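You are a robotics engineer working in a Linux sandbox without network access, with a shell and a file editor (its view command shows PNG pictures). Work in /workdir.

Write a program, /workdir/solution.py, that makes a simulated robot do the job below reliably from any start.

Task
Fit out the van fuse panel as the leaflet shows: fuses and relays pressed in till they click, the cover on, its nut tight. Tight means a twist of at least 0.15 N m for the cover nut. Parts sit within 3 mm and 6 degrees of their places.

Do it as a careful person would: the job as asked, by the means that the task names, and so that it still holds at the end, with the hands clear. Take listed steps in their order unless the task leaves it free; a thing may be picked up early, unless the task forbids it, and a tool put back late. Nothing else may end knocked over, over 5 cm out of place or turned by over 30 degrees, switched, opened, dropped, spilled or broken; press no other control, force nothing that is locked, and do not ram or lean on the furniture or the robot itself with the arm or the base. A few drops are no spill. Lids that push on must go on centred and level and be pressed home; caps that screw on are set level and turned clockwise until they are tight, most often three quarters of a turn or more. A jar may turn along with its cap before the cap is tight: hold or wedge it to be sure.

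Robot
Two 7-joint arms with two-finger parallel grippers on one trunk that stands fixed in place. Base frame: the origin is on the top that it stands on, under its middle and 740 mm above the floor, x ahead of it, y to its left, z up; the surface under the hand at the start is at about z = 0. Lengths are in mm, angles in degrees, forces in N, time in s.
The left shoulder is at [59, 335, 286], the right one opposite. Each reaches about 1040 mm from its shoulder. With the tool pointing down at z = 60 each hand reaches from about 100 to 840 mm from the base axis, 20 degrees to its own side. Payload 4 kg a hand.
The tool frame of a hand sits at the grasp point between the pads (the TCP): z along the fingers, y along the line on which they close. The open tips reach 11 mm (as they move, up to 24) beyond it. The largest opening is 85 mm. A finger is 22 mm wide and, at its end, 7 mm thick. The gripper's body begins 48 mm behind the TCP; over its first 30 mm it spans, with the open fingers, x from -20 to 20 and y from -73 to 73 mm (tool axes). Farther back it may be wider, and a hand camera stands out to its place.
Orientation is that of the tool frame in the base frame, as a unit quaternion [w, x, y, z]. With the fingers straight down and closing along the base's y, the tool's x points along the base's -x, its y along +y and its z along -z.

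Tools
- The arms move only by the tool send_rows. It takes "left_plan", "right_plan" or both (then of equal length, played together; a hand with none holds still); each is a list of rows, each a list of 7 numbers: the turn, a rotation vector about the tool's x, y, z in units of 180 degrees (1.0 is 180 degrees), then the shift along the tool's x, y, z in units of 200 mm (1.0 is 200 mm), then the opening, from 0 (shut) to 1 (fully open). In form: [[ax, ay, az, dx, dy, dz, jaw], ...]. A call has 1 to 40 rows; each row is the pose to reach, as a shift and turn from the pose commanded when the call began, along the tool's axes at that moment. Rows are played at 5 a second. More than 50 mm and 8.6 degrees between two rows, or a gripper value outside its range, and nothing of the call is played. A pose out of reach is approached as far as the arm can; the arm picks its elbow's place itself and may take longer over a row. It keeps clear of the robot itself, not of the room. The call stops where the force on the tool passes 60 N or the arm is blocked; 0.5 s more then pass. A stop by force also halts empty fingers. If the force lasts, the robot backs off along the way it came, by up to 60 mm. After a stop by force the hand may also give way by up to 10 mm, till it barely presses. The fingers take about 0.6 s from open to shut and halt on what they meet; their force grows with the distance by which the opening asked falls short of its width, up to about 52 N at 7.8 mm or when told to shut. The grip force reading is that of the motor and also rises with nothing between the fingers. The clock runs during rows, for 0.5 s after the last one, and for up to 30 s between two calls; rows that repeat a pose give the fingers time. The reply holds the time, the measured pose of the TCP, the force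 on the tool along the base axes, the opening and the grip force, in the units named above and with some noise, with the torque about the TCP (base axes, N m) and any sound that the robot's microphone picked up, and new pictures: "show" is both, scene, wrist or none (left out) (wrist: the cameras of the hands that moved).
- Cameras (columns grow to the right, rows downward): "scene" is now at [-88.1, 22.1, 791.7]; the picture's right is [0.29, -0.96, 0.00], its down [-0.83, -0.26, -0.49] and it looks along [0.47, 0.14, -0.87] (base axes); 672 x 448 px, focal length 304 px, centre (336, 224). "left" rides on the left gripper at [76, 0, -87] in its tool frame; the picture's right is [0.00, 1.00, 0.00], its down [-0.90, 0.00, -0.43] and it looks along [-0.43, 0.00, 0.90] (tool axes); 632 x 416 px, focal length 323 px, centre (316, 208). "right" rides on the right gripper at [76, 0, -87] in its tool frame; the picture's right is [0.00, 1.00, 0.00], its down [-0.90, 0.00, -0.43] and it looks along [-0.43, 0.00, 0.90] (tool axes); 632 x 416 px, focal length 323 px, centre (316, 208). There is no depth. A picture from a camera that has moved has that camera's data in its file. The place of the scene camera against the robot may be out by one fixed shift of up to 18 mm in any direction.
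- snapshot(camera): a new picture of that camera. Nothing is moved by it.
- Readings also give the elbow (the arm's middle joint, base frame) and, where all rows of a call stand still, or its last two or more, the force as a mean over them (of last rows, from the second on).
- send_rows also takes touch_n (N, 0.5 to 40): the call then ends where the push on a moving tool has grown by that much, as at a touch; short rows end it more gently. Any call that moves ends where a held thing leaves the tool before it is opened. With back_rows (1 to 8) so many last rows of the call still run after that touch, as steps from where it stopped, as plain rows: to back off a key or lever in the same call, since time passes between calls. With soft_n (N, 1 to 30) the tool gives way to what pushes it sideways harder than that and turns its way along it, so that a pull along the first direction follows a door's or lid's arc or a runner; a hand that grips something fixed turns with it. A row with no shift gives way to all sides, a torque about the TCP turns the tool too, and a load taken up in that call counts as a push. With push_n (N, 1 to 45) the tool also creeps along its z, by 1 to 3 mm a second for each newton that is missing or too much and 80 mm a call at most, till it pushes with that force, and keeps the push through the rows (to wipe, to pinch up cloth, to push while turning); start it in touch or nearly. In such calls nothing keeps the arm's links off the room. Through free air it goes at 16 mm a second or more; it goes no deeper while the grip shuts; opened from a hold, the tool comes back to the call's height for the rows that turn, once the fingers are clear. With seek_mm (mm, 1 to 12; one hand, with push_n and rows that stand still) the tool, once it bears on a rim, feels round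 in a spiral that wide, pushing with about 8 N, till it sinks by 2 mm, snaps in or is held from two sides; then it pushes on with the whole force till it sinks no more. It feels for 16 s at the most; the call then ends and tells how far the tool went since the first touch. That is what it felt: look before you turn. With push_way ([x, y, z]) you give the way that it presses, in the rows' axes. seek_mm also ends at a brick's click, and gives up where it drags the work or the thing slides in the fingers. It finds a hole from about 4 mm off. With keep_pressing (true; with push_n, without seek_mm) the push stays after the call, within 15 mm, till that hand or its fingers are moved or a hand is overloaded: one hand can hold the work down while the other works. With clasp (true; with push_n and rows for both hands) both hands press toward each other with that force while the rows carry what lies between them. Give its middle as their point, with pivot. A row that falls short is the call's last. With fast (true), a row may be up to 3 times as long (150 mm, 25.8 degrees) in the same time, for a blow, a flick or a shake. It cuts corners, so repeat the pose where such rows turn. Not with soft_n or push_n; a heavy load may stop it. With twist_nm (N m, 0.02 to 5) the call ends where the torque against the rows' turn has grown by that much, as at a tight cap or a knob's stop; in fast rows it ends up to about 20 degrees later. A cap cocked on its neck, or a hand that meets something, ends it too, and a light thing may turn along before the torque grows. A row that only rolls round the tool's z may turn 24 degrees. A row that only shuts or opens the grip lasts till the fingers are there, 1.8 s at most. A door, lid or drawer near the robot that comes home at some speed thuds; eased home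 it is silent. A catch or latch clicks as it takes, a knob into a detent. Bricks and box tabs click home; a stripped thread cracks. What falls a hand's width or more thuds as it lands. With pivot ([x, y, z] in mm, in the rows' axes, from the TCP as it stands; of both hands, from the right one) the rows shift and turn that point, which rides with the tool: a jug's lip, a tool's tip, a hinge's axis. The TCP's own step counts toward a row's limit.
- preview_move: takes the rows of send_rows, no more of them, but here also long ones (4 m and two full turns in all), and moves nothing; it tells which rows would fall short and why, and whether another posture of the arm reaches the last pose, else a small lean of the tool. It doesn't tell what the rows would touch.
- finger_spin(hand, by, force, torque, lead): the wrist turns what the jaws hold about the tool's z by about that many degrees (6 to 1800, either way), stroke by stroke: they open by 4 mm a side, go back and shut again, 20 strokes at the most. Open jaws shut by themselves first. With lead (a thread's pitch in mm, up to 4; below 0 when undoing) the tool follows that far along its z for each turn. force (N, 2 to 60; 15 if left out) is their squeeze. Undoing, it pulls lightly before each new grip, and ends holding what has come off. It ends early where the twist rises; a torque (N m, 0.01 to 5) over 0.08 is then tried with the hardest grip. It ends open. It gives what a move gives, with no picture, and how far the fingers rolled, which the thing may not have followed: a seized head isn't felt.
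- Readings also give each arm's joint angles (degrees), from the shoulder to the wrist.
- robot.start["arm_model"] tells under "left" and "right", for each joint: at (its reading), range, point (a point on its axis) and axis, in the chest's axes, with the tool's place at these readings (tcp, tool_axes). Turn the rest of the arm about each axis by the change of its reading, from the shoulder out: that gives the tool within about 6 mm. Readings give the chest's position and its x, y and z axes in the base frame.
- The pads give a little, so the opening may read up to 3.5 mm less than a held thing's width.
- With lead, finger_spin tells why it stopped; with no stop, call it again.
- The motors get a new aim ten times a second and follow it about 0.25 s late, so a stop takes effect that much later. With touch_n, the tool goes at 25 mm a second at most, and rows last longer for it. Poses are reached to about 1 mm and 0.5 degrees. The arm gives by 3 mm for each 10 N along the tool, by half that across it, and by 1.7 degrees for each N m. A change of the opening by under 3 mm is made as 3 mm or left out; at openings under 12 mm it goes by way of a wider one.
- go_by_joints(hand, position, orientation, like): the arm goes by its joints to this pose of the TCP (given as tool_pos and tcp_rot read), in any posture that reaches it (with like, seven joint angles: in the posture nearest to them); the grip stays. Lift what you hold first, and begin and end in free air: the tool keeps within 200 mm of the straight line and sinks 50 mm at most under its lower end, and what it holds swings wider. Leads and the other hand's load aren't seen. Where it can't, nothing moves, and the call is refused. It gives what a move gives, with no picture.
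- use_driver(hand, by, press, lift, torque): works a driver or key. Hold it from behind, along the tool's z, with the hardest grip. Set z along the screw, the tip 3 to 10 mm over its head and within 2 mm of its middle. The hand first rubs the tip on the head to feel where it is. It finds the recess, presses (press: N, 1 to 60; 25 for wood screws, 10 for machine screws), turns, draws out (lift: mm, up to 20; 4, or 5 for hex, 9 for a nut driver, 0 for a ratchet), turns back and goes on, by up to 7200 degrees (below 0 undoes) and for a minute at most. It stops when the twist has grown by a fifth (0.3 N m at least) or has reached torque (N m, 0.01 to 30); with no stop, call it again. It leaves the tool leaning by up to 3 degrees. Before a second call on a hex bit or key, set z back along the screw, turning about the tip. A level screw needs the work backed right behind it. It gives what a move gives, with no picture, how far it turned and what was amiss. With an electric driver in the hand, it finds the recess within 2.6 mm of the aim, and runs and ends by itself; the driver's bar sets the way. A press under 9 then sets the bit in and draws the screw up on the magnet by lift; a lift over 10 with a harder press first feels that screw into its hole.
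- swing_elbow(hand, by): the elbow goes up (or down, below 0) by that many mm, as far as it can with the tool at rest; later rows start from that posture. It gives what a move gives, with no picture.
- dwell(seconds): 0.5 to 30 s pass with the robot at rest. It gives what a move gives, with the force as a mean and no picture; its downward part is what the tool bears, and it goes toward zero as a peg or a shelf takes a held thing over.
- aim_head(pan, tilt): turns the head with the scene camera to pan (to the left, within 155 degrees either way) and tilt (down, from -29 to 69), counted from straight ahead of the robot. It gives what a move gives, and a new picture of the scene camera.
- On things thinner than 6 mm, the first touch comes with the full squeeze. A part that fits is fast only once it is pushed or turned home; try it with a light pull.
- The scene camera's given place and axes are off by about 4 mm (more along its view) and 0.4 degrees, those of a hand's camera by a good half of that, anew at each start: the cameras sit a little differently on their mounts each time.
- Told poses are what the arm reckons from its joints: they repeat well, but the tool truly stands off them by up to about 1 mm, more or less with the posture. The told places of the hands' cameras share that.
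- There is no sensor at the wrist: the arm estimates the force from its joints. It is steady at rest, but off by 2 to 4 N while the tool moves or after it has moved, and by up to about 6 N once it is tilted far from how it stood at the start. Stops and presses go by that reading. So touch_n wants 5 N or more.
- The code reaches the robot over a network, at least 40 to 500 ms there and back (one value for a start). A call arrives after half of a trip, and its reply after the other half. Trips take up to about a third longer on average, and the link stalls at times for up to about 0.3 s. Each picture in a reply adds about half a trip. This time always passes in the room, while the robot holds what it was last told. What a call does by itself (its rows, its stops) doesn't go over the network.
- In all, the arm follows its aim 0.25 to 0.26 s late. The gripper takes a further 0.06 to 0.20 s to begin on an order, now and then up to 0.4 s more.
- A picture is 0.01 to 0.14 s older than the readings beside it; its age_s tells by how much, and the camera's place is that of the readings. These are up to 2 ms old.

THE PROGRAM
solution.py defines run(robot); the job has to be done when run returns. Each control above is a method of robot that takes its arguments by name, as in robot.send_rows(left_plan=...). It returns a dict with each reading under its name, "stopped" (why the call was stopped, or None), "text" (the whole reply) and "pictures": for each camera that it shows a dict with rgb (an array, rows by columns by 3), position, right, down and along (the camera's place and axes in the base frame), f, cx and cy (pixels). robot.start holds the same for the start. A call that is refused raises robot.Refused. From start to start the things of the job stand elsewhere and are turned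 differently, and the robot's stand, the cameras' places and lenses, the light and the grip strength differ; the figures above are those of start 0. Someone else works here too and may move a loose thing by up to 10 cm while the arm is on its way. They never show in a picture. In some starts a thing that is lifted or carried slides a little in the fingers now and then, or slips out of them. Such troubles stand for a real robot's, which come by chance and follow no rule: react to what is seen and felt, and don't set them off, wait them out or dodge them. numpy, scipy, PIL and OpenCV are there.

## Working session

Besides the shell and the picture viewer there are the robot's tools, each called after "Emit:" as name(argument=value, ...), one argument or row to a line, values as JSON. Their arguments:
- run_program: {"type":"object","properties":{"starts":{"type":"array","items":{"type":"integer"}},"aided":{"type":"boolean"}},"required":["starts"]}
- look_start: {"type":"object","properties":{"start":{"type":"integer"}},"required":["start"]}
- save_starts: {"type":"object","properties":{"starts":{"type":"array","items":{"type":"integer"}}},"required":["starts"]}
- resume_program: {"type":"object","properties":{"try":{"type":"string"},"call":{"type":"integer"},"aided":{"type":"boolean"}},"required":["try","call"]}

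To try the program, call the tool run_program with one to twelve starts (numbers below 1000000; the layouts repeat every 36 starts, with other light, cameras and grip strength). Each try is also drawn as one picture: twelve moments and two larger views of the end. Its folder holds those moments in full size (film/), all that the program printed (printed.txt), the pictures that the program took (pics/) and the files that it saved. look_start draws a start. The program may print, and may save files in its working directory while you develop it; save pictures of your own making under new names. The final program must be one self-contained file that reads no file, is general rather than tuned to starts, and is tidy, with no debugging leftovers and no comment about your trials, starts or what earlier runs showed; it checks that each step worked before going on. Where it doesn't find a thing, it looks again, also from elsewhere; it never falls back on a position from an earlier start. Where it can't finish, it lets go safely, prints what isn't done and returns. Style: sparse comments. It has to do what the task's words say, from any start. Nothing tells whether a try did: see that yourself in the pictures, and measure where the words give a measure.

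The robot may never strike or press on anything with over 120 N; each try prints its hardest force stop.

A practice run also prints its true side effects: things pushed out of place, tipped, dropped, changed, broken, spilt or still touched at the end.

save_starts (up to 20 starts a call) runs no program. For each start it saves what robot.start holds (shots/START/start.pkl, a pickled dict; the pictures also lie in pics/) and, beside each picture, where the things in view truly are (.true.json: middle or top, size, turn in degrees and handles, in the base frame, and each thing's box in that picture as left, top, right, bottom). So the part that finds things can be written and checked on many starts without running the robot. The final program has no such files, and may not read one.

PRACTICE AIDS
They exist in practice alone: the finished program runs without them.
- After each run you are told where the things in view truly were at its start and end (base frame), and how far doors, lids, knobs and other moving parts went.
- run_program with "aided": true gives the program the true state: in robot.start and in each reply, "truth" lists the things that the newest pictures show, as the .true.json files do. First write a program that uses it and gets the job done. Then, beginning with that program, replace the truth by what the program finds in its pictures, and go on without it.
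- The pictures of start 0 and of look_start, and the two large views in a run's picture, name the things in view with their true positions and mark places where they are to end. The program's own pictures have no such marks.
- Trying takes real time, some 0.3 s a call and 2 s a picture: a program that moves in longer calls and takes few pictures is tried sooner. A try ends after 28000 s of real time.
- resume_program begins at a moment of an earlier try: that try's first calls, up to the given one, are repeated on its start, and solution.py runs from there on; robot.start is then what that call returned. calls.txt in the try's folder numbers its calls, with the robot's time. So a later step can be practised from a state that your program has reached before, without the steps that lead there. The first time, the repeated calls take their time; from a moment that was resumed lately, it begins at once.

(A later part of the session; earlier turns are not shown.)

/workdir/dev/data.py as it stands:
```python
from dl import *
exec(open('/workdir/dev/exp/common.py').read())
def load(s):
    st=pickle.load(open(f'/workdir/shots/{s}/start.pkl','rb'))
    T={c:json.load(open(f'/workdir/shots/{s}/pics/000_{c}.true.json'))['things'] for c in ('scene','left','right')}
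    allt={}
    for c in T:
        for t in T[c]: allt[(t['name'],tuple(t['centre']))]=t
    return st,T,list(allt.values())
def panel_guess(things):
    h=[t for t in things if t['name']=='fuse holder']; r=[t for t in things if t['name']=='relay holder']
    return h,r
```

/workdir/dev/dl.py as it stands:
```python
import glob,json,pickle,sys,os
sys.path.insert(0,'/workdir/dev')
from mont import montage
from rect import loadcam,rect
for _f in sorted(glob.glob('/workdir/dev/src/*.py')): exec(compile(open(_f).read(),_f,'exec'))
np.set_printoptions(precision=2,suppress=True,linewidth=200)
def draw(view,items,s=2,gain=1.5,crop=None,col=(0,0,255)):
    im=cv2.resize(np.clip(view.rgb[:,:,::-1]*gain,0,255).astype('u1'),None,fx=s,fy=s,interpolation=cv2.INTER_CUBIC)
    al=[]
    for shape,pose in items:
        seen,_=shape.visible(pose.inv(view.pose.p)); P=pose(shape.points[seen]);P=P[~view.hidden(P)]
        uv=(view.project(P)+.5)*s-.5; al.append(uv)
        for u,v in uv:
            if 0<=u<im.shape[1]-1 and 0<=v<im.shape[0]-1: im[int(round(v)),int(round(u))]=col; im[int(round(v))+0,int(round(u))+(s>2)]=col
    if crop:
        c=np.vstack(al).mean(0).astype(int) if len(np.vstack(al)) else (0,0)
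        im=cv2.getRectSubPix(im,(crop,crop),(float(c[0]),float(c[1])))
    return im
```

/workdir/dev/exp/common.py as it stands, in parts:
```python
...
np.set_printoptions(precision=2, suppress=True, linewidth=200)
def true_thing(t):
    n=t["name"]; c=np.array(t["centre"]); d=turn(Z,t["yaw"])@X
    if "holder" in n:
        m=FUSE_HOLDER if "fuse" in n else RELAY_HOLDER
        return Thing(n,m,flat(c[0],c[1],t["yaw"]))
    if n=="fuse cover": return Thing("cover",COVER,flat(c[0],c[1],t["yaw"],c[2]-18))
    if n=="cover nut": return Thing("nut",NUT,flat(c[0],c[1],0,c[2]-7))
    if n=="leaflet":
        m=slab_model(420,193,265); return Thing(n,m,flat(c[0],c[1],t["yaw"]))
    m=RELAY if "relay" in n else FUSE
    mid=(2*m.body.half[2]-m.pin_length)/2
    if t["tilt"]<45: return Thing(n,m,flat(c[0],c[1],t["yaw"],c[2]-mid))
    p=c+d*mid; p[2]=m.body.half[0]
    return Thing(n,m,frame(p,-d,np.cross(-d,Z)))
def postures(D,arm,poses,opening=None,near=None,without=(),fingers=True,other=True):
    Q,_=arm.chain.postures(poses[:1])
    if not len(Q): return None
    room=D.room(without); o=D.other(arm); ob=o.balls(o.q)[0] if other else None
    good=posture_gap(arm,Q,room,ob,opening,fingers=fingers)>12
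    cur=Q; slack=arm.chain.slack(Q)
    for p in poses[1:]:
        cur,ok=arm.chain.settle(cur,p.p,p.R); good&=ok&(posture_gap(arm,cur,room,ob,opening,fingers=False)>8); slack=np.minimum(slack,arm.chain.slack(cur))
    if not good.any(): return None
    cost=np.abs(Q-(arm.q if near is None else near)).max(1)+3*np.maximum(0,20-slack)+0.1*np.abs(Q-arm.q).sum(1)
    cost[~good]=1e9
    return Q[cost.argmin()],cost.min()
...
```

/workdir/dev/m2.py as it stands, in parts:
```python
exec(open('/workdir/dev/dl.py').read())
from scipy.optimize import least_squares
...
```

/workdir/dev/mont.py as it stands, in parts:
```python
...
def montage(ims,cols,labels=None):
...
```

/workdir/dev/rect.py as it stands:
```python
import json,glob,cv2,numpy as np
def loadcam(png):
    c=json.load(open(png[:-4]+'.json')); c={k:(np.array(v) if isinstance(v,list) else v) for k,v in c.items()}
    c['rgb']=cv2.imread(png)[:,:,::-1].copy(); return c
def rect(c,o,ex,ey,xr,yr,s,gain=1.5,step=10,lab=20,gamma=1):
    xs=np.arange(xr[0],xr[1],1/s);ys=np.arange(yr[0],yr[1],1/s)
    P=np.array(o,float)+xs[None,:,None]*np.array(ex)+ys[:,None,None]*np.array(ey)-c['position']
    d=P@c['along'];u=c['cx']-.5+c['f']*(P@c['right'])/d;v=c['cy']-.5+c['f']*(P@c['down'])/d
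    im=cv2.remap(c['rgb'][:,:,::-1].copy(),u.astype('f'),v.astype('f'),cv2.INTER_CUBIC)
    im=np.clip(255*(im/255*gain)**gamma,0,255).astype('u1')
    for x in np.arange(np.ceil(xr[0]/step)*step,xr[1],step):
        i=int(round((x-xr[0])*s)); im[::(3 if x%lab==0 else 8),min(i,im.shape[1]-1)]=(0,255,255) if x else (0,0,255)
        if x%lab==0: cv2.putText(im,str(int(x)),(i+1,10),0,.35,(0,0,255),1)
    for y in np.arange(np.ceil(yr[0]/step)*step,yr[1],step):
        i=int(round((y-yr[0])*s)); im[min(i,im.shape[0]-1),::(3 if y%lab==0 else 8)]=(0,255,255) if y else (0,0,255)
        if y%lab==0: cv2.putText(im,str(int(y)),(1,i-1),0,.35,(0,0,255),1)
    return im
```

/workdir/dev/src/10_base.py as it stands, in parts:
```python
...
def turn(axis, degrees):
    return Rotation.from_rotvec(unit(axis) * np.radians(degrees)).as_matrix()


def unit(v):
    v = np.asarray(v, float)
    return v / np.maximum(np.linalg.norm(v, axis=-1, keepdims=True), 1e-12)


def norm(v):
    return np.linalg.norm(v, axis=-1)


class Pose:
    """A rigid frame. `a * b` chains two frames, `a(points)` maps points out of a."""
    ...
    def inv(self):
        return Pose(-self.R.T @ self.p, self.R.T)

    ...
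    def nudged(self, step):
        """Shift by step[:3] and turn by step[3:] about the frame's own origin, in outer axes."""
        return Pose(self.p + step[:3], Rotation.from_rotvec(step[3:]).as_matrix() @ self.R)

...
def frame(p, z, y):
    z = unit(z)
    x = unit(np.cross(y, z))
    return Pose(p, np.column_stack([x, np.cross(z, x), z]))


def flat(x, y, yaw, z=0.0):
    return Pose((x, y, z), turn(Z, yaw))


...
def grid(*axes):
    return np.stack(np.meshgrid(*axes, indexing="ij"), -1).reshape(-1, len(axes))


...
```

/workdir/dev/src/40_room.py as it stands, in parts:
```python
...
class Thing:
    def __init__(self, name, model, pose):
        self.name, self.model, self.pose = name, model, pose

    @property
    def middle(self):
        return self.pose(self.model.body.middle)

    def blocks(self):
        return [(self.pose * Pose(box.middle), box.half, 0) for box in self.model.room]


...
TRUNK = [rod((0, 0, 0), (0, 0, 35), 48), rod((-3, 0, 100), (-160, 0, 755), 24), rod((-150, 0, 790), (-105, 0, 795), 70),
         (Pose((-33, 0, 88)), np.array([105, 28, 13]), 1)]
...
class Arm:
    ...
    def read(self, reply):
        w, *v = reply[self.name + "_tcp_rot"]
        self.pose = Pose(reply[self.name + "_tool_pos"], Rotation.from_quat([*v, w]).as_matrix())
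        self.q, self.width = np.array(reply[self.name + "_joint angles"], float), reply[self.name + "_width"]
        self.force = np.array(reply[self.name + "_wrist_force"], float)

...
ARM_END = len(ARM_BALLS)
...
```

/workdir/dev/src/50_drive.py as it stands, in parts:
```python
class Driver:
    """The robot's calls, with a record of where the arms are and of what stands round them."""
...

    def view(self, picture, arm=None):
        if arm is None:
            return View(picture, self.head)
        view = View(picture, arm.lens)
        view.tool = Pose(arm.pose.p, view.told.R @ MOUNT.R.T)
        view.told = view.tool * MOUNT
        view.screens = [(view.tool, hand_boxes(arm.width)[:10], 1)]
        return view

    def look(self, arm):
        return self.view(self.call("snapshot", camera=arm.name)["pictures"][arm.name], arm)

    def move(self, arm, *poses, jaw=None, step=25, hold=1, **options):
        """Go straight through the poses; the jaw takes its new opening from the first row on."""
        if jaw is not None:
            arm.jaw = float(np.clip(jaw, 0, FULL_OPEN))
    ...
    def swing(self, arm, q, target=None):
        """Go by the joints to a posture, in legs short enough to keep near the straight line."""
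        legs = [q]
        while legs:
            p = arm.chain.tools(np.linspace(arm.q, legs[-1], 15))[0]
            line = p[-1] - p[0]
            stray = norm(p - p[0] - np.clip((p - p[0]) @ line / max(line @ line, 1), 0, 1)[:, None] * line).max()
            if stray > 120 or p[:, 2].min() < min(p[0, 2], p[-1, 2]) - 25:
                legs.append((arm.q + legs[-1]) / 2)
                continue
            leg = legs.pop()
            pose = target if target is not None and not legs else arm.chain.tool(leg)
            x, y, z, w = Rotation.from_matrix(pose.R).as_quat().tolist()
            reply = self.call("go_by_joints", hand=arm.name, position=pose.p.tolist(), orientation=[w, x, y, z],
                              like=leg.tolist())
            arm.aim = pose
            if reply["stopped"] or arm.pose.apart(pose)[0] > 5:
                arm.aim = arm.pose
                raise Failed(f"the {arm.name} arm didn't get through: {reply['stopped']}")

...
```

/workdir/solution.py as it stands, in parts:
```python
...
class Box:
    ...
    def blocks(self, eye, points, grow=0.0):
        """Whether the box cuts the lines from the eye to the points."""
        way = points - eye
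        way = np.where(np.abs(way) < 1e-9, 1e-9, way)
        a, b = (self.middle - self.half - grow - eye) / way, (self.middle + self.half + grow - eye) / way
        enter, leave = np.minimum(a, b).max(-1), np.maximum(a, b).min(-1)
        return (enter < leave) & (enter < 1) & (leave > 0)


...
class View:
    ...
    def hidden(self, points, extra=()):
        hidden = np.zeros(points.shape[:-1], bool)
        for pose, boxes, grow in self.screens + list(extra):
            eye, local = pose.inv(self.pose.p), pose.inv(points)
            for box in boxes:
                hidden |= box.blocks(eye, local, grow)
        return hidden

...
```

View /workdir/view/a.png

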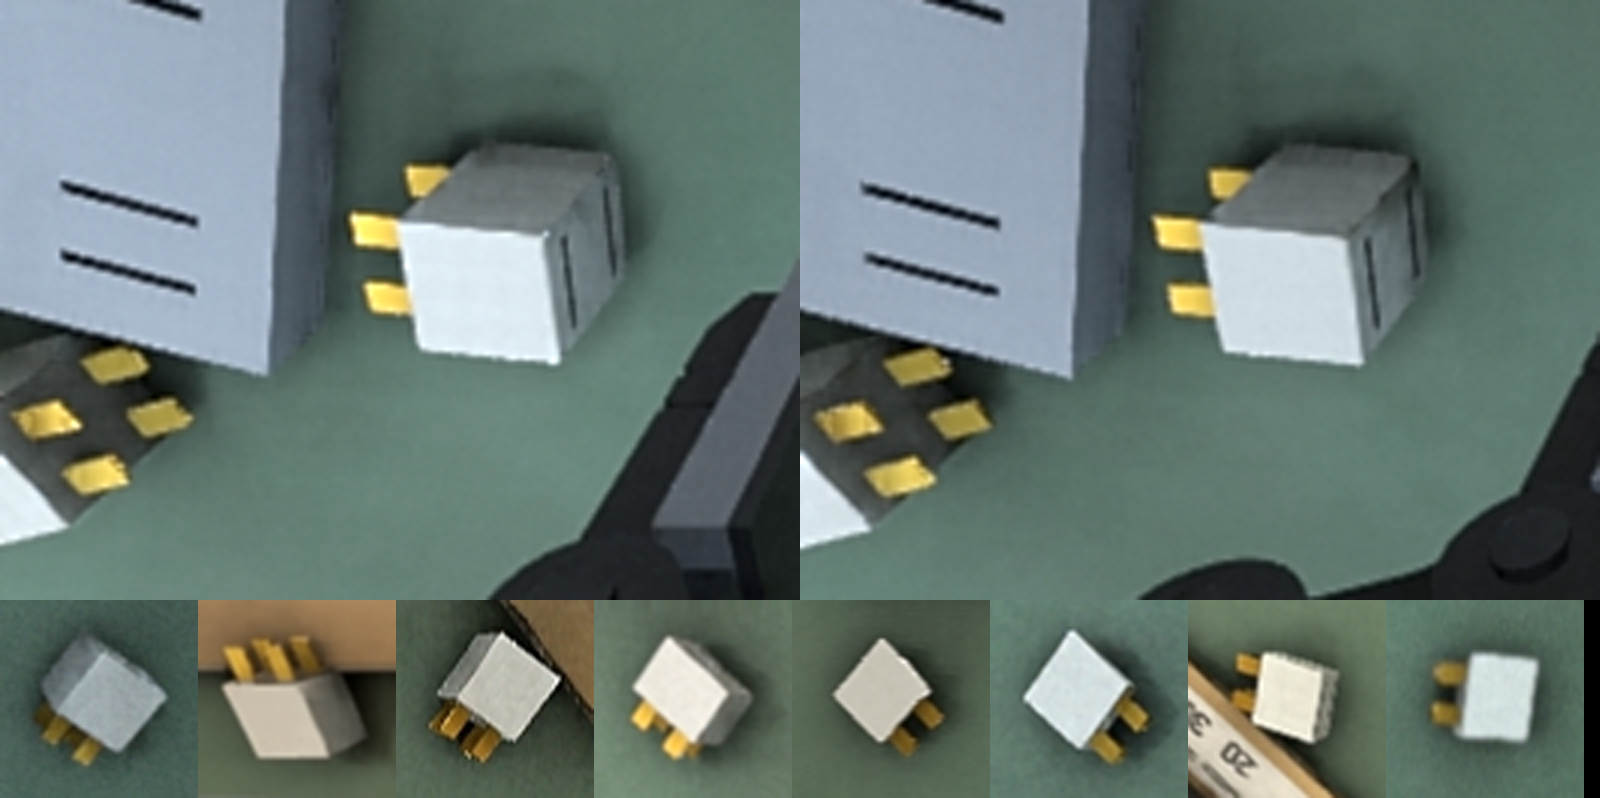

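```bash
cd /workdir/dev; cat > src/20_see.py <<'EOF'


class Box:
    def __init__(self, low, high):
        low, high = np.array(low, float), np.array(high, float)
        self.middle, self.half = (low + high) / 2, np.abs(high - low) / 2

    def corners(self, grow=0.0):
        return self.middle + (self.half + grow) * grid((-1, 1), (-1, 1), (-1, 1))

    def skin(self, step):
        points = grid(*[np.linspace(-1, 1, int(np.ceil(2 * h / step)) + 1) for h in self.half])
        return self.middle + self.half * points[np.abs(points).max(1) == 1]

    def edges(self):
        for k, s, t in itertools.product(range(3), (-1, 1), (-1, 1)):
            a, b, c = np.roll(np.eye(3), -k, 0)
            middle = self.middle + self.half * (s * b + t * c)
            yield middle - self.half * a, middle + self.half * a, s * b, t * c

    def spots(self, paint, step, normals=(X, Y, Z, -X, -Y, -Z)):
        """Patches of the faces: middle, normal, area and paint."""
        for normal in normals:
            counts = np.where(normal, 1, np.maximum(1, np.round(2 * self.half / step))).astype(int)
            area = np.prod(np.where(normal, 1, 2 * self.half / counts))
            for cell in grid(*[(2 * np.arange(n) + 1) / n - 1 for n in counts]):
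                yield self.middle + self.half * (cell + normal), normal, area, paint

    def blocks(self, eye, points, grow=0.0):
        """Whether the box cuts the lines from the eye to the points."""
        enter, leave = 0.0, 1.0
        for k in range(3):
            way = points[..., k] - eye[..., k]
            way = np.where(np.abs(way) < 1e-9, 1e-9, way)
            middle, half = (self.middle[k] - eye[..., k]) / way, (self.half[k] + grow) / np.abs(way)
            enter, leave = np.maximum(enter, middle - half), np.minimum(leave, middle + half)
        return enter < leave


def rectangle(x0, x1, y0, y1, z):
    ring = np.array([(x0, y0, z), (x1, y0, z), (x1, y1, z), (x0, y1, z)], float)
    return [(a, b, Z, Z) for a, b in zip(ring, np.roll(ring, -1, 0))]


def circle(radius, z, sides=24):
    angles = np.linspace(0, 2 * np.pi, sides + 1)
    ring = np.column_stack([radius * np.cos(angles), radius * np.sin(angles), np.full(sides + 1, z)])
    return [(a, b, Z, unit((a + b) * (1, 1, 0))) for a, b in zip(ring, ring[1:])]


class Outline:
    """Points along a thing's edges, each with the two faces that meet there, and the boxes that hide them."""

    def __init__(self, edges, solids, step):
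        self.solids = solids
        rows = []
        for a, b, one, other in edges:
            count = max(1, int(norm(b - a) / step))
            for s in (np.arange(count) + 0.5) / count:
                rows.append((a + s * (b - a), unit(b - a), one, other))
        self.points, self.along, self.one, self.other = np.array(rows, float).transpose(1, 0, 2)

    def visible(self, eye):
        """Which points the eye sees, and which of all lie on the silhouette."""
        sight = unit(eye - self.points)
        one, other = (sight * self.one).sum(1), (sight * self.other).sum(1)
        rim = np.minimum(one, other) < 0.02
        seen = (np.maximum(one, other) > 0.02) & (rim | (np.minimum(one, other) > 0.2))
        for solid in self.solids:
            seen &= ~solid.blocks(eye, self.points + 0.3 * sight, -0.05)
        return seen, rim


class Coat:
    """Patches of a thing's surface with their paints, and the box that may hide them."""

    def __init__(self, spots, core, blur):
        points, normals, areas, paints = zip(*spots)
        self.points, self.normals, self.areas = np.array(points), np.array(normals), np.array(areas)
        self.paints = {paint: np.flatnonzero(np.array(paints) == paint) for paint in sorted(set(paints))}
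        self.core, self.blur = core, blur


# Colours are taken relative to the table's. Hue range and least saturation of the strong ones:
TABLE_TINT = np.array([0.83, 1, 0.82], np.float32)
HUES = {"red": (-14, 13, 0.33), "orange": (13, 33, 0.42), "yellow": (36, 60, 0.42), "green": (102, 150, 0.33),
        "blue": (198, 240, 0.33), "tan": (20, 48, 0.25)}


def ramp(value, zero, width):
    return np.clip((value - zero) / width, -1, 1)


def band(value, low, high, width):
    return np.minimum(ramp(value, low, width), ramp(value, high, -width))


class Lens:
    """What is learnt of a camera: the correction to its told pose, and how the table looks in it."""

    def __init__(self):
        self.fix, self.table = Pose(), 80 * TABLE_TINT


class View:
    """One picture. `screens` are posed boxes and `balls` are spheres that may stand in front of things."""

    def __init__(self, picture, lens):
        self.rgb = np.asarray(picture["rgb"], np.float32)
        axes = np.column_stack([picture["right"], picture["down"], picture["along"]])
        self.told = Pose(picture["position"], Rotation.from_matrix(axes).as_matrix())
        self.lens, self.screens, self.balls = lens, [], np.zeros((0, 4))
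        self.f, self.centre = picture["f"], np.array([picture["cx"], picture["cy"]]) - 0.5
        self.size = np.array(self.rgb.shape[1::-1])
        self.tone = cv2.GaussianBlur(np.sqrt(self.rgb + 8), (0, 0), 0.7)
        smooth = cv2.blur(self.rgb, (5, 5)) + 2
        red, blue = np.log(smooth[..., 0] / smooth[..., 1]), np.log(smooth[..., 2] / smooth[..., 1])
        plain = (red > -0.4) & (red < -0.08) & (blue > -0.38) & (blue < -0.04) & (smooth[..., 1] > 35)
        plain = ndimage.minimum_filter(plain, 9)
        if plain.mean() > 0.02:
            lens.table = np.median(self.rgb[plain], 0)
        self.colour = cv2.GaussianBlur(self.rgb, (0, 0), 0.6) / lens.table * TABLE_TINT + 0.02
        self.mask()

    @property
    def pose(self):
        return self.told * self.lens.fix

    def pixels(self, local):
        return self.centre + self.f * local[..., :2] / np.maximum(local[..., 2:], 1)

    def project(self, points):
        return self.pixels(self.pose.inv(points))

    def scale(self, points):
        """Pixels per mm."""
        return self.f / norm(points - self.pose.p)

    def inside(self, uv, border=3):
        return ((uv > border) & (uv < self.size - 1 - border)).all(-1)

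    def on_plane(self, uv, z):
        uv = (np.asarray(uv, float) - self.centre) / self.f
        way = np.concatenate([uv, np.ones_like(uv[..., :1])], -1) @ self.pose.R.T
        return self.pose.p + way * (z - self.pose.p[2]) / np.minimum(way[..., 2:], -1e-3)

    def mask(self, screens=()):
        """From now on, leave out the pixels that show the robot or these screens."""
        hulls = [pose(box.corners(grow)) for pose, boxes, grow in self.screens + list(screens) for box in boxes]
        hulls += [ball[:3] + ball[3] * BALL for ball in self.balls]
        self.open, self.maps, camera = np.ones(self.rgb.shape[:2], np.uint8), {}, self.pose.inv
        for hull in hulls:
            local = camera(hull)
            if local[:, 2].max() > 20:
                local[:, 2] = np.maximum(local[:, 2], 20)
                cv2.fillConvexPoly(self.open, cv2.convexHull(np.round(self.pixels(local)).astype(np.int32)), 0)

    def sees(self, points):
        local = self.pose.inv(points)
        uv = self.pixels(local)
        return (local[..., 2] > 30) & self.inside(uv) & (sample(self.open, uv) > 0)

    def paint(self, name, blur=0.0):
        """For each pixel, from -1 to 1, whether it has that paint; 0 where nothing can be told."""
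        blur = 0 if blur < 0.6 else round(2 * np.log2(blur)) / 2 + 1
        if (name, blur) not in self.maps:
            self.maps[name, blur] = cv2.GaussianBlur(self.paint(name), (0, 0), 2 ** (blur - 1)) if blur \
                else (self.likeness(name) * self.open).astype(np.float32)
        return self.maps[name, blur]

    def likeness(self, name):
        if name.startswith("not "):
            return -self.likeness(name[4:])
        hue, saturation, bright = cv2.split(cv2.cvtColor(self.colour, cv2.COLOR_RGB2HSV))
        if name in HUES:
            low, high, least = HUES[name]
            hued = band((hue + 60) % 360 - 60, low, high, 3)
            return np.minimum.reduce([hued, ramp(saturation, least, 0.07), ramp(bright, 0.25, 0.1)])
        red, blue = np.log(self.colour[..., 0] / self.colour[..., 1]), np.log(self.colour[..., 2] / self.colour[..., 1])
        grey = np.minimum(band(red, -0.09, 0.15, 0.04), band(blue, -0.25, 0.25, 0.06))
        if name == "grey":
            return np.minimum(grey, np.clip(bright - 0.3, 0.15, 1))
        if name == "light":
            return np.minimum(grey, ramp(bright, 0.95, 0.2))
        if name == "dark":
            return np.minimum(ramp(red, -0.1, 0.04), ramp(bright, 0.95, -0.15))
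        table = np.minimum.reduce([band(red, -0.32, -0.1, 0.04), band(blue, -0.36, -0.06, 0.04), ramp(bright, 0.4, 0.1)])
        if name == "table":
            return table
        # Clear plastic looks paler and bluer than the table round it.
        haze = cv2.GaussianBlur(blue + 0.5 * np.log(bright), (0, 0), 1)
        size = tuple(self.size // 8)
        weight = cv2.resize(((table > 0) & (self.open > 0)).astype(np.float32), size, interpolation=cv2.INTER_AREA) > 0.99
        level, small = 0.0, cv2.resize(haze, size, interpolation=cv2.INTER_AREA)
        keep = weight
        for _ in range(3):
            level = cv2.GaussianBlur(small * keep, (0, 0), 7) / (cv2.GaussianBlur(np.float32(keep), (0, 0), 7) + 1e-9)
            keep = weight & (small < level + 0.04)
        level = cv2.resize(level, tuple(self.size))
        return np.minimum.reduce([ramp(haze - level, 0.055, 0.04), band(red, -0.32, -0.02, 0.03), ramp(blue, 0.2, -0.05)])

    def agreement(self, coat, colour, p, R):
        """For each pose, how many pixels speak for the coat there less those against it, and how many it covers."""
        camera = self.pose
        p, R = (p - camera.p) @ camera.R, camera.R.T @ R
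        eye = -np.einsum("nji,nj->ni", R, p)[:, None]
        local = coat.points @ R.transpose(0, 2, 1) + p[:, None]
        facing = np.maximum(((eye - coat.points) * coat.normals).sum(2), 0)
        weight = coat.areas * facing * self.f ** 2 / norm(local) ** 3 * (local[..., 2] > 30)
        if coat.core is not None:
            weight *= ~coat.core.blocks(eye, coat.points, -0.2)
        uv = self.pixels(local)
        blur = coat.blur * self.f / np.median(norm(p))
        votes = sum((weight[:, index] * sample(self.paint(colour if paint == "own" else paint, blur), uv[:, index])).sum(1)
                    for paint, index in coat.paints.items())
        return votes, (weight * sample(self.open, uv)).sum(1)

    def match(self, outline, local, reach):
        """Seek the outline's edges in the picture, across themselves; `local` is its pose in the camera's frame."""
        seen, rim = outline.visible(local.inv.p)
        uv = self.pixels(local(outline.points))
        index = np.flatnonzero(seen & self.inside(uv, reach + 2) & (sample(self.open, uv) > 0))
        uv = uv[index]
        along = unit(self.pixels(local(outline.points[index] + 0.1 * outline.along[index])) - uv)
        across = along[:, ::-1] * (1, -1)
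        steps = np.arange(-reach - 1, reach + 1.01, 0.5)
        lines = uv[:, None] + steps[:, None] * across[:, None]
        profile = sum(sample(self.tone, lines + s * along[:, None]) for s in (-1, 0, 1)) / 3
        slope = norm(profile[:, 2:] - profile[:, :-2])
        before, here, after = slope[:, :-2], slope[:, 1:-1], slope[:, 2:]
        merit = np.sqrt(here) * (here >= before) * (here >= after) * np.exp(-0.7 * (steps[2:-2] / reach) ** 2)
        best = np.arange(len(index)), merit.argmax(1)
        a, b, c = before[best], here[best], after[best]
        offset = steps[2:-2][best[1]] + 0.25 * np.clip((c - a) / np.maximum(2 * b - a - c, 1e-6), -1, 1)
        weight = np.clip((b - 0.08) / 0.4, 0, 1) * (merit[best] > 0) * np.where(rim[index], 1, 0.6)
        return index, across, (uv * across).sum(1) + offset, weight


BALL = 1.06 * unit(np.delete(grid(*[(-1, 0, 1)] * 3), 13, 0))


def sample(image, uv):
    spots = np.clip(uv.reshape(-1, 2), -9, 9999).astype(np.float32)
    count = len(spots)
    spots = np.vstack([spots, np.zeros((512 - count % 512, 2), np.float32)]).reshape(-1, 512, 2)
    values = cv2.remap(image, spots, None, cv2.INTER_LINEAR)
    return values.reshape(-1, *image.shape[2:])[:count].reshape(*uv.shape[:-1], *image.shape[2:])


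def align(sights, place, spread, reaches=(6, 4, 3, 2, 2)):
    """Move outlines onto the edges in pictures.

    sights: (outline, view) pairs. place(x) gives their poses in the cameras' frames; x starts at zero and is
    expected within `spread`. Returns x and the share of the edge points that were found in place.
    """
    spread = np.asarray(spread, float)
    x, share = np.zeros(len(spread)), 0.0
    for reach in reaches:
        found = [view.match(outline, local, reach) for (outline, view), local in zip(sights, place(x))]
        weight = np.concatenate([m[3] for m in found])
        if len(weight) < 8:
            return x, 0.0

        def misfit(x):
            return np.concatenate([(view.pixels(local(outline.points[m[0]])) * m[1]).sum(1) - m[2]
                                   for (outline, view), local, m in zip(sights, place(x), found)])

        error = misfit(x)
        J = np.column_stack([(misfit(x + d) - error) * 1e3 for d in np.diag(spread) / 1e3])
        step = np.zeros(len(x))
        for scale in reach * np.array([0.6, 0.4, 0.3, 0.25]):
            w = weight / (1 + ((error + J @ step) / scale) ** 2) ** 2
            step = -np.linalg.solve((J.T * w) @ J + np.eye(len(x)), (J.T * w) @ error + x / spread)
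        x = x + step * spread
        share = np.mean(np.minimum(2 * weight, 1) * (np.abs(error + J @ step) < 1))
    return x, share


def freedoms(shifts, turns, mm, degrees):
    """The ways in which a pose may vary, each with its usual size."""
    return np.array([np.r_[mm * np.array(v), 0, 0, 0] for v in shifts]
                    + [np.r_[0, 0, 0, np.radians(degrees) * np.array(v)] for v in turns])


def climb(views, coat, colour, pose, ways, rounds=7):
    """The pose nearby where the coat agrees best with the pictures, its votes, and the area that it covers."""
    rng = np.random.default_rng(0)
    for k in range(rounds):
        steps = rng.normal(size=(14 * len(ways), len(ways))) @ ways * 0.65 ** k
        steps[0] = 0
        p, R = pose.p + steps[:, :3], Rotation.from_rotvec(steps[:, 3:]).as_matrix() @ pose.R
        votes, area = np.sum([view.agreement(coat, colour, p, R) for view in views], 0)
        best = votes.argmax()
        pose = Pose(p[best], R[best])
    return pose, votes[best], area[best]


def snap(views, outline, pose, ways, reaches=(4, 3, 2, 2)):
    """The pose nearby where the outline lies on the pictures' edges, and the share of it that does."""
    cameras = [view.pose.inv for view in views]
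    x, share = align([(outline, view) for view in views], lambda x: [c * pose.nudged(x @ ways) for c in cameras],
                     np.ones(len(ways)), reaches)
    return pose.nudged(x @ ways), share
EOF
cat > src/30_models.py <<'EOF'


class Model:
    """A kind of thing: the boxes that it fills, its look, and the ways in which it can rest (which axis is up)."""

    def __init__(self, boxes, coat, outline=None, rests=(Z,), turns=range(0, 180, 10)):
        self.boxes, self.body, self.coat, self.outline = boxes, boxes[0], coat, outline
        self.corners = np.vstack([box.corners() for box in boxes])
        self.rests = [[turn(Z, yaw) @ frame((0, 0, 0), up, np.roll(up, -1)).R.T for yaw in turns] for up in rests]


def plug_model(thick, wide, tall, pin_rows, pin_span, pin_length, pin_paint):
    """A fuse or relay, from its body's middle: z runs from the pins to the head, x across the pins' flat side."""
    half = np.array([thick, wide, tall]) / 2
    body = Box(-half, half)
    pins = [Box((x - 0.4, s * pin_span[0], -half[2] - pin_length), (x + 0.4, s * pin_span[1], -half[2]))
            for x in pin_rows for s in (-1, 1)]
    spots = list(body.spots("own", 5.5)) + [spot for pin in pins for spot in pin.spots(pin_paint, 4, (X, -X))]
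    edges = list(body.edges()) + [e for pin in pins for e in pin.edges() if norm(e[1] - e[0]) > 2 and e[0][2] < -half[2]]
    reach = pin_rows[-1] + 0.4, pin_span[1], -half[2]
    boxes = [body, Box((-reach[0], -reach[1], reach[2] - pin_length), reach)]
    return Model(boxes, Coat(spots, body, 1.6), Outline(edges, [body] + pins, 1.5), (X, Y, -Z, Z), range(0, 360, 15))


# The panel's frame: on the table under the stud, x away from the terminals, y away from the label.
BOARD_TOP, LEDGE, POCKET_FLOOR, BLOCK_TOP, STUD_TOP = 12.0, 26.0, 30.0, 34.0, 78.0
FUSE_SLOTS, RELAY_SLOTS = (-72, -48, -24, 24, 48, 72), (-112, 112)


def panel_model():
    board, skirt = Box((-190, -70, 0), (170, 60, BOARD_TOP)), Box((-141.8, -29.7, BOARD_TOP), (141.8, 29.7, LEDGE))
    block = Box((-136.4, -24.5, LEDGE), (136.4, 24.5, BLOCK_TOP))
    stud, terminals = Box((-3, -3, BLOCK_TOP), (3, 3, STUD_TOP)), Box((-178, -25, BOARD_TOP), (-142, 25, 32))
    edges = rectangle(-136.4, 136.4, -24.5, 24.5, BLOCK_TOP) + list(skirt.edges())
    edges += rectangle(-189.8, 169.8, -69.8, 59.8, BOARD_TOP - 0.6) + rectangle(-135.2, 135.2, -62.2, -33.9, BOARD_TOP)
    for x in FUSE_SLOTS:
        edges += rectangle(x - 5.1, x + 5.1, -15, 15, BLOCK_TOP)
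    for x in RELAY_SLOTS:
        edges += rectangle(x - 14.65, x + 14.65, -14.65, 14.65, BLOCK_TOP)
        for slit in (x - 8, x + 8):
            edges += rectangle(slit - 1.3, slit + 1.3, -11.2, 11.2, POCKET_FLOOR)
    rims = [Box((-136.4, s * 15, LEDGE), (136.4, s * 24.5, BLOCK_TOP)) for s in (-1, 1)]
    solids = [Box((-136.4, -24.5, LEDGE), (136.4, 24.5, POCKET_FLOOR)), skirt, stud, terminals] + rims
    faces = [("dark", -136, 136, -24, 24, BLOCK_TOP), ("light", -135, 135, -62, -34, BOARD_TOP),
             ("tan", -142, 142, 30, 60, BOARD_TOP), ("tan", 142, 170, -70, 60, BOARD_TOP),
             ("tan", -190, -142, -70, -25, BOARD_TOP), ("tan", -190, -142, 25, 60, BOARD_TOP)]
    spots = [spot for paint, x0, x1, y0, y1, z in faces for spot in Box((x0, y0, 0), (x1, y1, z)).spots(paint, 20, (Z,))]
    coat = Coat(spots, Box((-138, -26, 0), (138, 26, BLOCK_TOP)), 5)
    return Model([board, skirt, block, stud, terminals], coat, Outline(edges, solids, 3), turns=range(0, 360, 10))


def slab_model(length, width, height, paint, edges=None):
    box = Box((-length / 2, -width / 2, 0), (length / 2, width / 2, height))
    verge = [Box((-length / 2, s * (width / 2 + 3), 0), (length / 2, s * (width / 2 + 18), 0)) for s in (-1, 1)]
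    spots = list(box.spots(paint, 17, (X, Y, Z, -X, -Y))) + [s for v in verge for s in v.spots("not " + paint, 24, (Z,))]
    return Model([box], Coat(spots, box, 5), Outline(edges or list(box.edges()), [box], 4))


def nut_model():
    spots, edges = [], []
    for s in (-1, 1):
        edges += [(a, b, s * Z, side) for a, b, _, side in circle(12.15, 7 * s)]
        edges += [(a, b, s * Z, s * Z) for a, b, _, _ in circle(3.3, 7 * s, 10)]
        spots += [(a, s * Z, 25, "own") for a, *_ in circle(10, 7 * s, 12) + circle(5.6, 7 * s, 6)]
        spots += [(a, unit(a * (1, 1, 0)), 34, "own") for a, *_ in circle(12.2, 3.5 * s, 16)]
        spots += [(7 * s * Z, s * Z, 60, "not yellow")]
    slices = [Box((-a, -b, -7), (a, b, 7)) for a, b in ((12.2, 4), (10.6, 8), (8, 10.6), (4, 12.2))]
    model = Model(slices, Coat(spots, None, 1.4), Outline(edges, [], 1.5), (Z, X), range(0, 180, 20))
    model.body = Box((-12.2, -12.2, -7), (12.2, 12.2, 7))
    return model


def leaflet_model():
    """A tent, with x along its ridge."""
    half, foot, top = 210, 96, 265
    spots = []
    for s in (-1, 1):
        normal = unit((0, s * top, foot))
        spots += [((x, s * foot * (1 - h), top * h), normal, 2400, "grey")
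                  for x, h in grid(np.linspace(-190, 190, 10), np.linspace(0.06, 0.94, 6))]
        spots += [((x, s * (foot + 15), 0), Z, 2400 * 3, "not grey") for x in np.linspace(-190, 190, 10)]
    steps = [Box((-half, -foot * (1 - h), top * h), (half, foot * (1 - h), top * (h + 0.125))) for h in np.arange(8) / 8]
    return Model(steps, Coat(spots, steps[3], 12))


PANEL, NUT, LEAFLET = panel_model(), nut_model(), leaflet_model()
FUSE = plug_model(8.9, 29.1, 21.3, (0,), (4.45, 12.5), 12.7, "grey")
RELAY = plug_model(28, 28, 25, (-8, 8), (3.9, 10.3), 11, "yellow")
COVER = slab_model(280, 56, 36, "clear",
                   rectangle(-140, 140, -28, 28, 36) + [(a, b, Z, Z) for a, b, _, _ in circle(3.6, 36, 16)] * 3)
FUSE_HOLDER, RELAY_HOLDER = slab_model(250, 50, 16, "light"), slab_model(110, 50, 16, "light")

# The hand, in its tool frame.
MOUNT = Pose((75.65, 0, -86.9), np.column_stack([Y, turn(Y, -25.45) @ -X, turn(Y, -25.45) @ Z]))
FULL_OPEN = 85.2


def tip_reach(opening):
    return -32.6 + np.sqrt(57.15 ** 2 - (opening / 2 - 5.8) ** 2)


def hand_boxes(opening):
    half, tip = opening / 2, tip_reach(opening)
    boxes = []
    for s in (-1, 1):
        boxes += [Box((-11, s * half, tip - 37.5), (11, s * (half + 7.5), tip)),
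                  Box((-11, s * half, tip - 37.5), (11, s * (half + 13.5), tip - 5.5)),
                  Box((-19.5, s * half, tip - 54), (19.5, s * (half + 19), tip - 37)),
                  Box((-14, s * half, tip - 56), (14, s * (half + 33), tip - 41)),
                  Box((-19.5, s * half / 3, tip - 72), (19.5, s * min(half + 45, 75), tip - 54))]
    return boxes + [Box((-20, -64 - half / 4, -92), (20, 64 + half / 4, -48)), Box((-57, -19, -132), (-30, 19, -80)),
                    Box((-39, -39, -150), (39, 39, -86))]


def hand_balls(opening):
    half, tip = opening / 2, tip_reach(opening)
    balls = [(0, 0, -72, 38), (0, 0, -110, 44), (0, 0, -150, 43), (0, 0, -195, 42), (0, 0, -240, 42),
             (-42, 0, -105, 33), (80, 0, -97, 23), (52, 0, -113, 14), (52, 0, -157, 22)]
    for s in (-1, 1):
        balls += [(0, s * (half + 5), tip - 8, 13), (0, s * (half + 7), tip - 26, 15), (0, s * (half + 16), tip - 49, 22),
                  (0, s * (44 + half / 4), -68, 26), (52, s * 30, -157, 22)]
    return np.array(balls, float)


def pads_outline(opening):
    half, tip, edges = opening / 2, tip_reach(opening), []
    for s in (-1, 1):
        lines = [((-11, 0, -23), (-11, 0, -5)), ((-6, 0, 0), (6, 0, 0)), ((11, 1.3, -35), (11, 1.3, -5)),
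                 ((11, 6.5, -35), (11, 6.5, -5)), ((11, 2, -36), (11, 6, -36)), ((10, 2, -1), (10, 5.5, -1))]
        edges += [(*((np.array(end) + (0, half, tip)) * (1, s, 1) for end in line), unit(X - Z), unit(Z - X))
                  for line in lines]
    return Outline(edges, [], 1)


# Joint, share of the way to the next joint, and radius of the balls that fill an arm.
ARM_BALLS = [(0, 0.2, 50), (0, 0.6, 52), (1, 0, 64), (1, 0.3, 54), (1, 0.6, 48), (2, 0, 48), (2, 0.35, 48),
             (2, 0.7, 54), (3, 0, 63), (3, 0.3, 52), (3, 0.55, 44), (3, 0.8, 42), (4, 0, 42), (4, 0.5, 46), (5, 0, 52)]
EOF
python3 - <<'EOF'
import re
p='/workdir/dev/src/40_room.py'; s=open(p).read()
s=s.replace('''    def __init__(self, name, model, pose):
        self.name, self.model, self.pose = name, model, pose

    @property
    def middle(self):
        return self.pose(self.model.body.middle)

    def blocks(self):
        return [(self.pose * Pose(box.middle), box.half, 0) for box in self.model.room]
''','''    """`sharp` is the pixels per mm of the picture that its pose comes from, `fit` how well it matched there."""

    def __init__(self, name, model, pose, sharp=0.0, fit=0.0):
        self.name, self.model, self.pose, self.sharp, self.fit = name, model, pose, sharp, fit

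    def blocks(self):
        return [(self.pose * Pose(box.middle), box.half, 0) for box in self.model.boxes]

    def screen(self, grow):
        return self.pose, self.model.boxes, grow
''')
open(p,'w').write(s)
p='/workdir/dev/src/50_drive.py'; s=open(p).read()
a=s.index('    def view(self'); b=s.index('    def look(self')
s=s[:a]+'''    def view(self, picture, arm=None):
        view = View(picture, arm.lens if arm else self.head)
        view.arm, view.width = arm, arm and arm.width
        view.screens = [(pose, [Box(-half, half)], radius) for pose, half, radius in TRUNK[:2] + TRUNK[3:]]
        view.screens += [(pose, [Box(-half, half)], 48) for pose, half, _ in (a.foot for a in self.arms)]
        view.balls = np.vstack([a.balls(a.q)[0, :ARM_END if a is arm else None] for a in self.arms])
        view.balls[:, 3] += 3 if arm else 12
        if arm:
            view.tool = Pose(arm.pose.p, view.told.R @ MOUNT.R.T)
            view.told = view.tool * MOUNT
            view.screens.append((view.tool, hand_boxes(arm.width)[:10], 1))
        view.mask()
        return view

'''+s[b:]
open(p,'w').write(s)
p='/workdir/dev/exp/common.py'; s=open(p).read()
a=s.index('def true_thing'); b=s.index('def postures')
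s=s[:a]+'''def true_thing(t):
    n=t["name"]; c=np.array(t["centre"]); d=turn(Z,t["yaw"])@X
    if "holder" in n:
        m=FUSE_HOLDER if "fuse" in n else RELAY_HOLDER
        return Thing("holder",m,flat(c[0],c[1],t["yaw"]),9,1)
    if n=="fuse cover": return Thing("cover",COVER,flat(c[0],c[1],t["yaw"],c[2]-18),9,1)
    if n=="cover nut": return Thing("nut",NUT,flat(c[0],c[1],0,c[2]),9,1)
    if n=="leaflet": return Thing(n,LEAFLET,flat(c[0],c[1],t["yaw"]),9,1)
    m=RELAY if "relay" in n else FUSE; n="relay" if "relay" in n else n
    mid=m.boxes[1].half[2]
    if t["tilt"]<45: return Thing(n,m,flat(c[0],c[1],t["yaw"],c[2]+mid),9,1)
    p=c-d*mid; p[2]=m.body.half[0]
    return Thing(n,m,frame(p,-d,np.cross(-d,Z)),9,1)
'''+s[b:]
open(p,'w').write(s)
p='/workdir/dev/dl.py'; s=open(p).read()
s=s.replace("P=P[~view.hidden(P)]","")
open(p,'w').write(s)
EOF
cat > c4.py <<'EOF'
from data import *
import time
class Rob:
    class Refused(Exception): pass
ims=[]
for s in map(int,sys.argv[1].split(',')):
    S,T,A=load(s); r=Rob(); r.start=S; D=Driver(r)
    for cam in sys.argv[2].split(','):
        t=time.time(); v=D.view(S['pictures'][cam],dict(scene=None,left=D.arms[0],right=D.arms[1])[cam]); print(time.time()-t)
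        ims.append(np.clip(v.colour[:,:,::-1]*110*(0.6+0.4*v.open[...,None]),0,255).astype('u1'))
        f=lambda *n:np.clip(np.dstack([v.paint(k) for k in n])*127+127,0,255).astype('u1')
        ims.append(f('clear','table','grey')); ims.append(np.maximum(f('blue','green','red'),f('light','yellow','orange')*1))
cv2.imwrite('/workdir/view/a.png',montage(ims,3))
EOF
python3 c4.py 1,31 scene,right
```

```text
0.03386354446411133
0.030761241912841797
0.04308629035949707
0.027875185012817383
```

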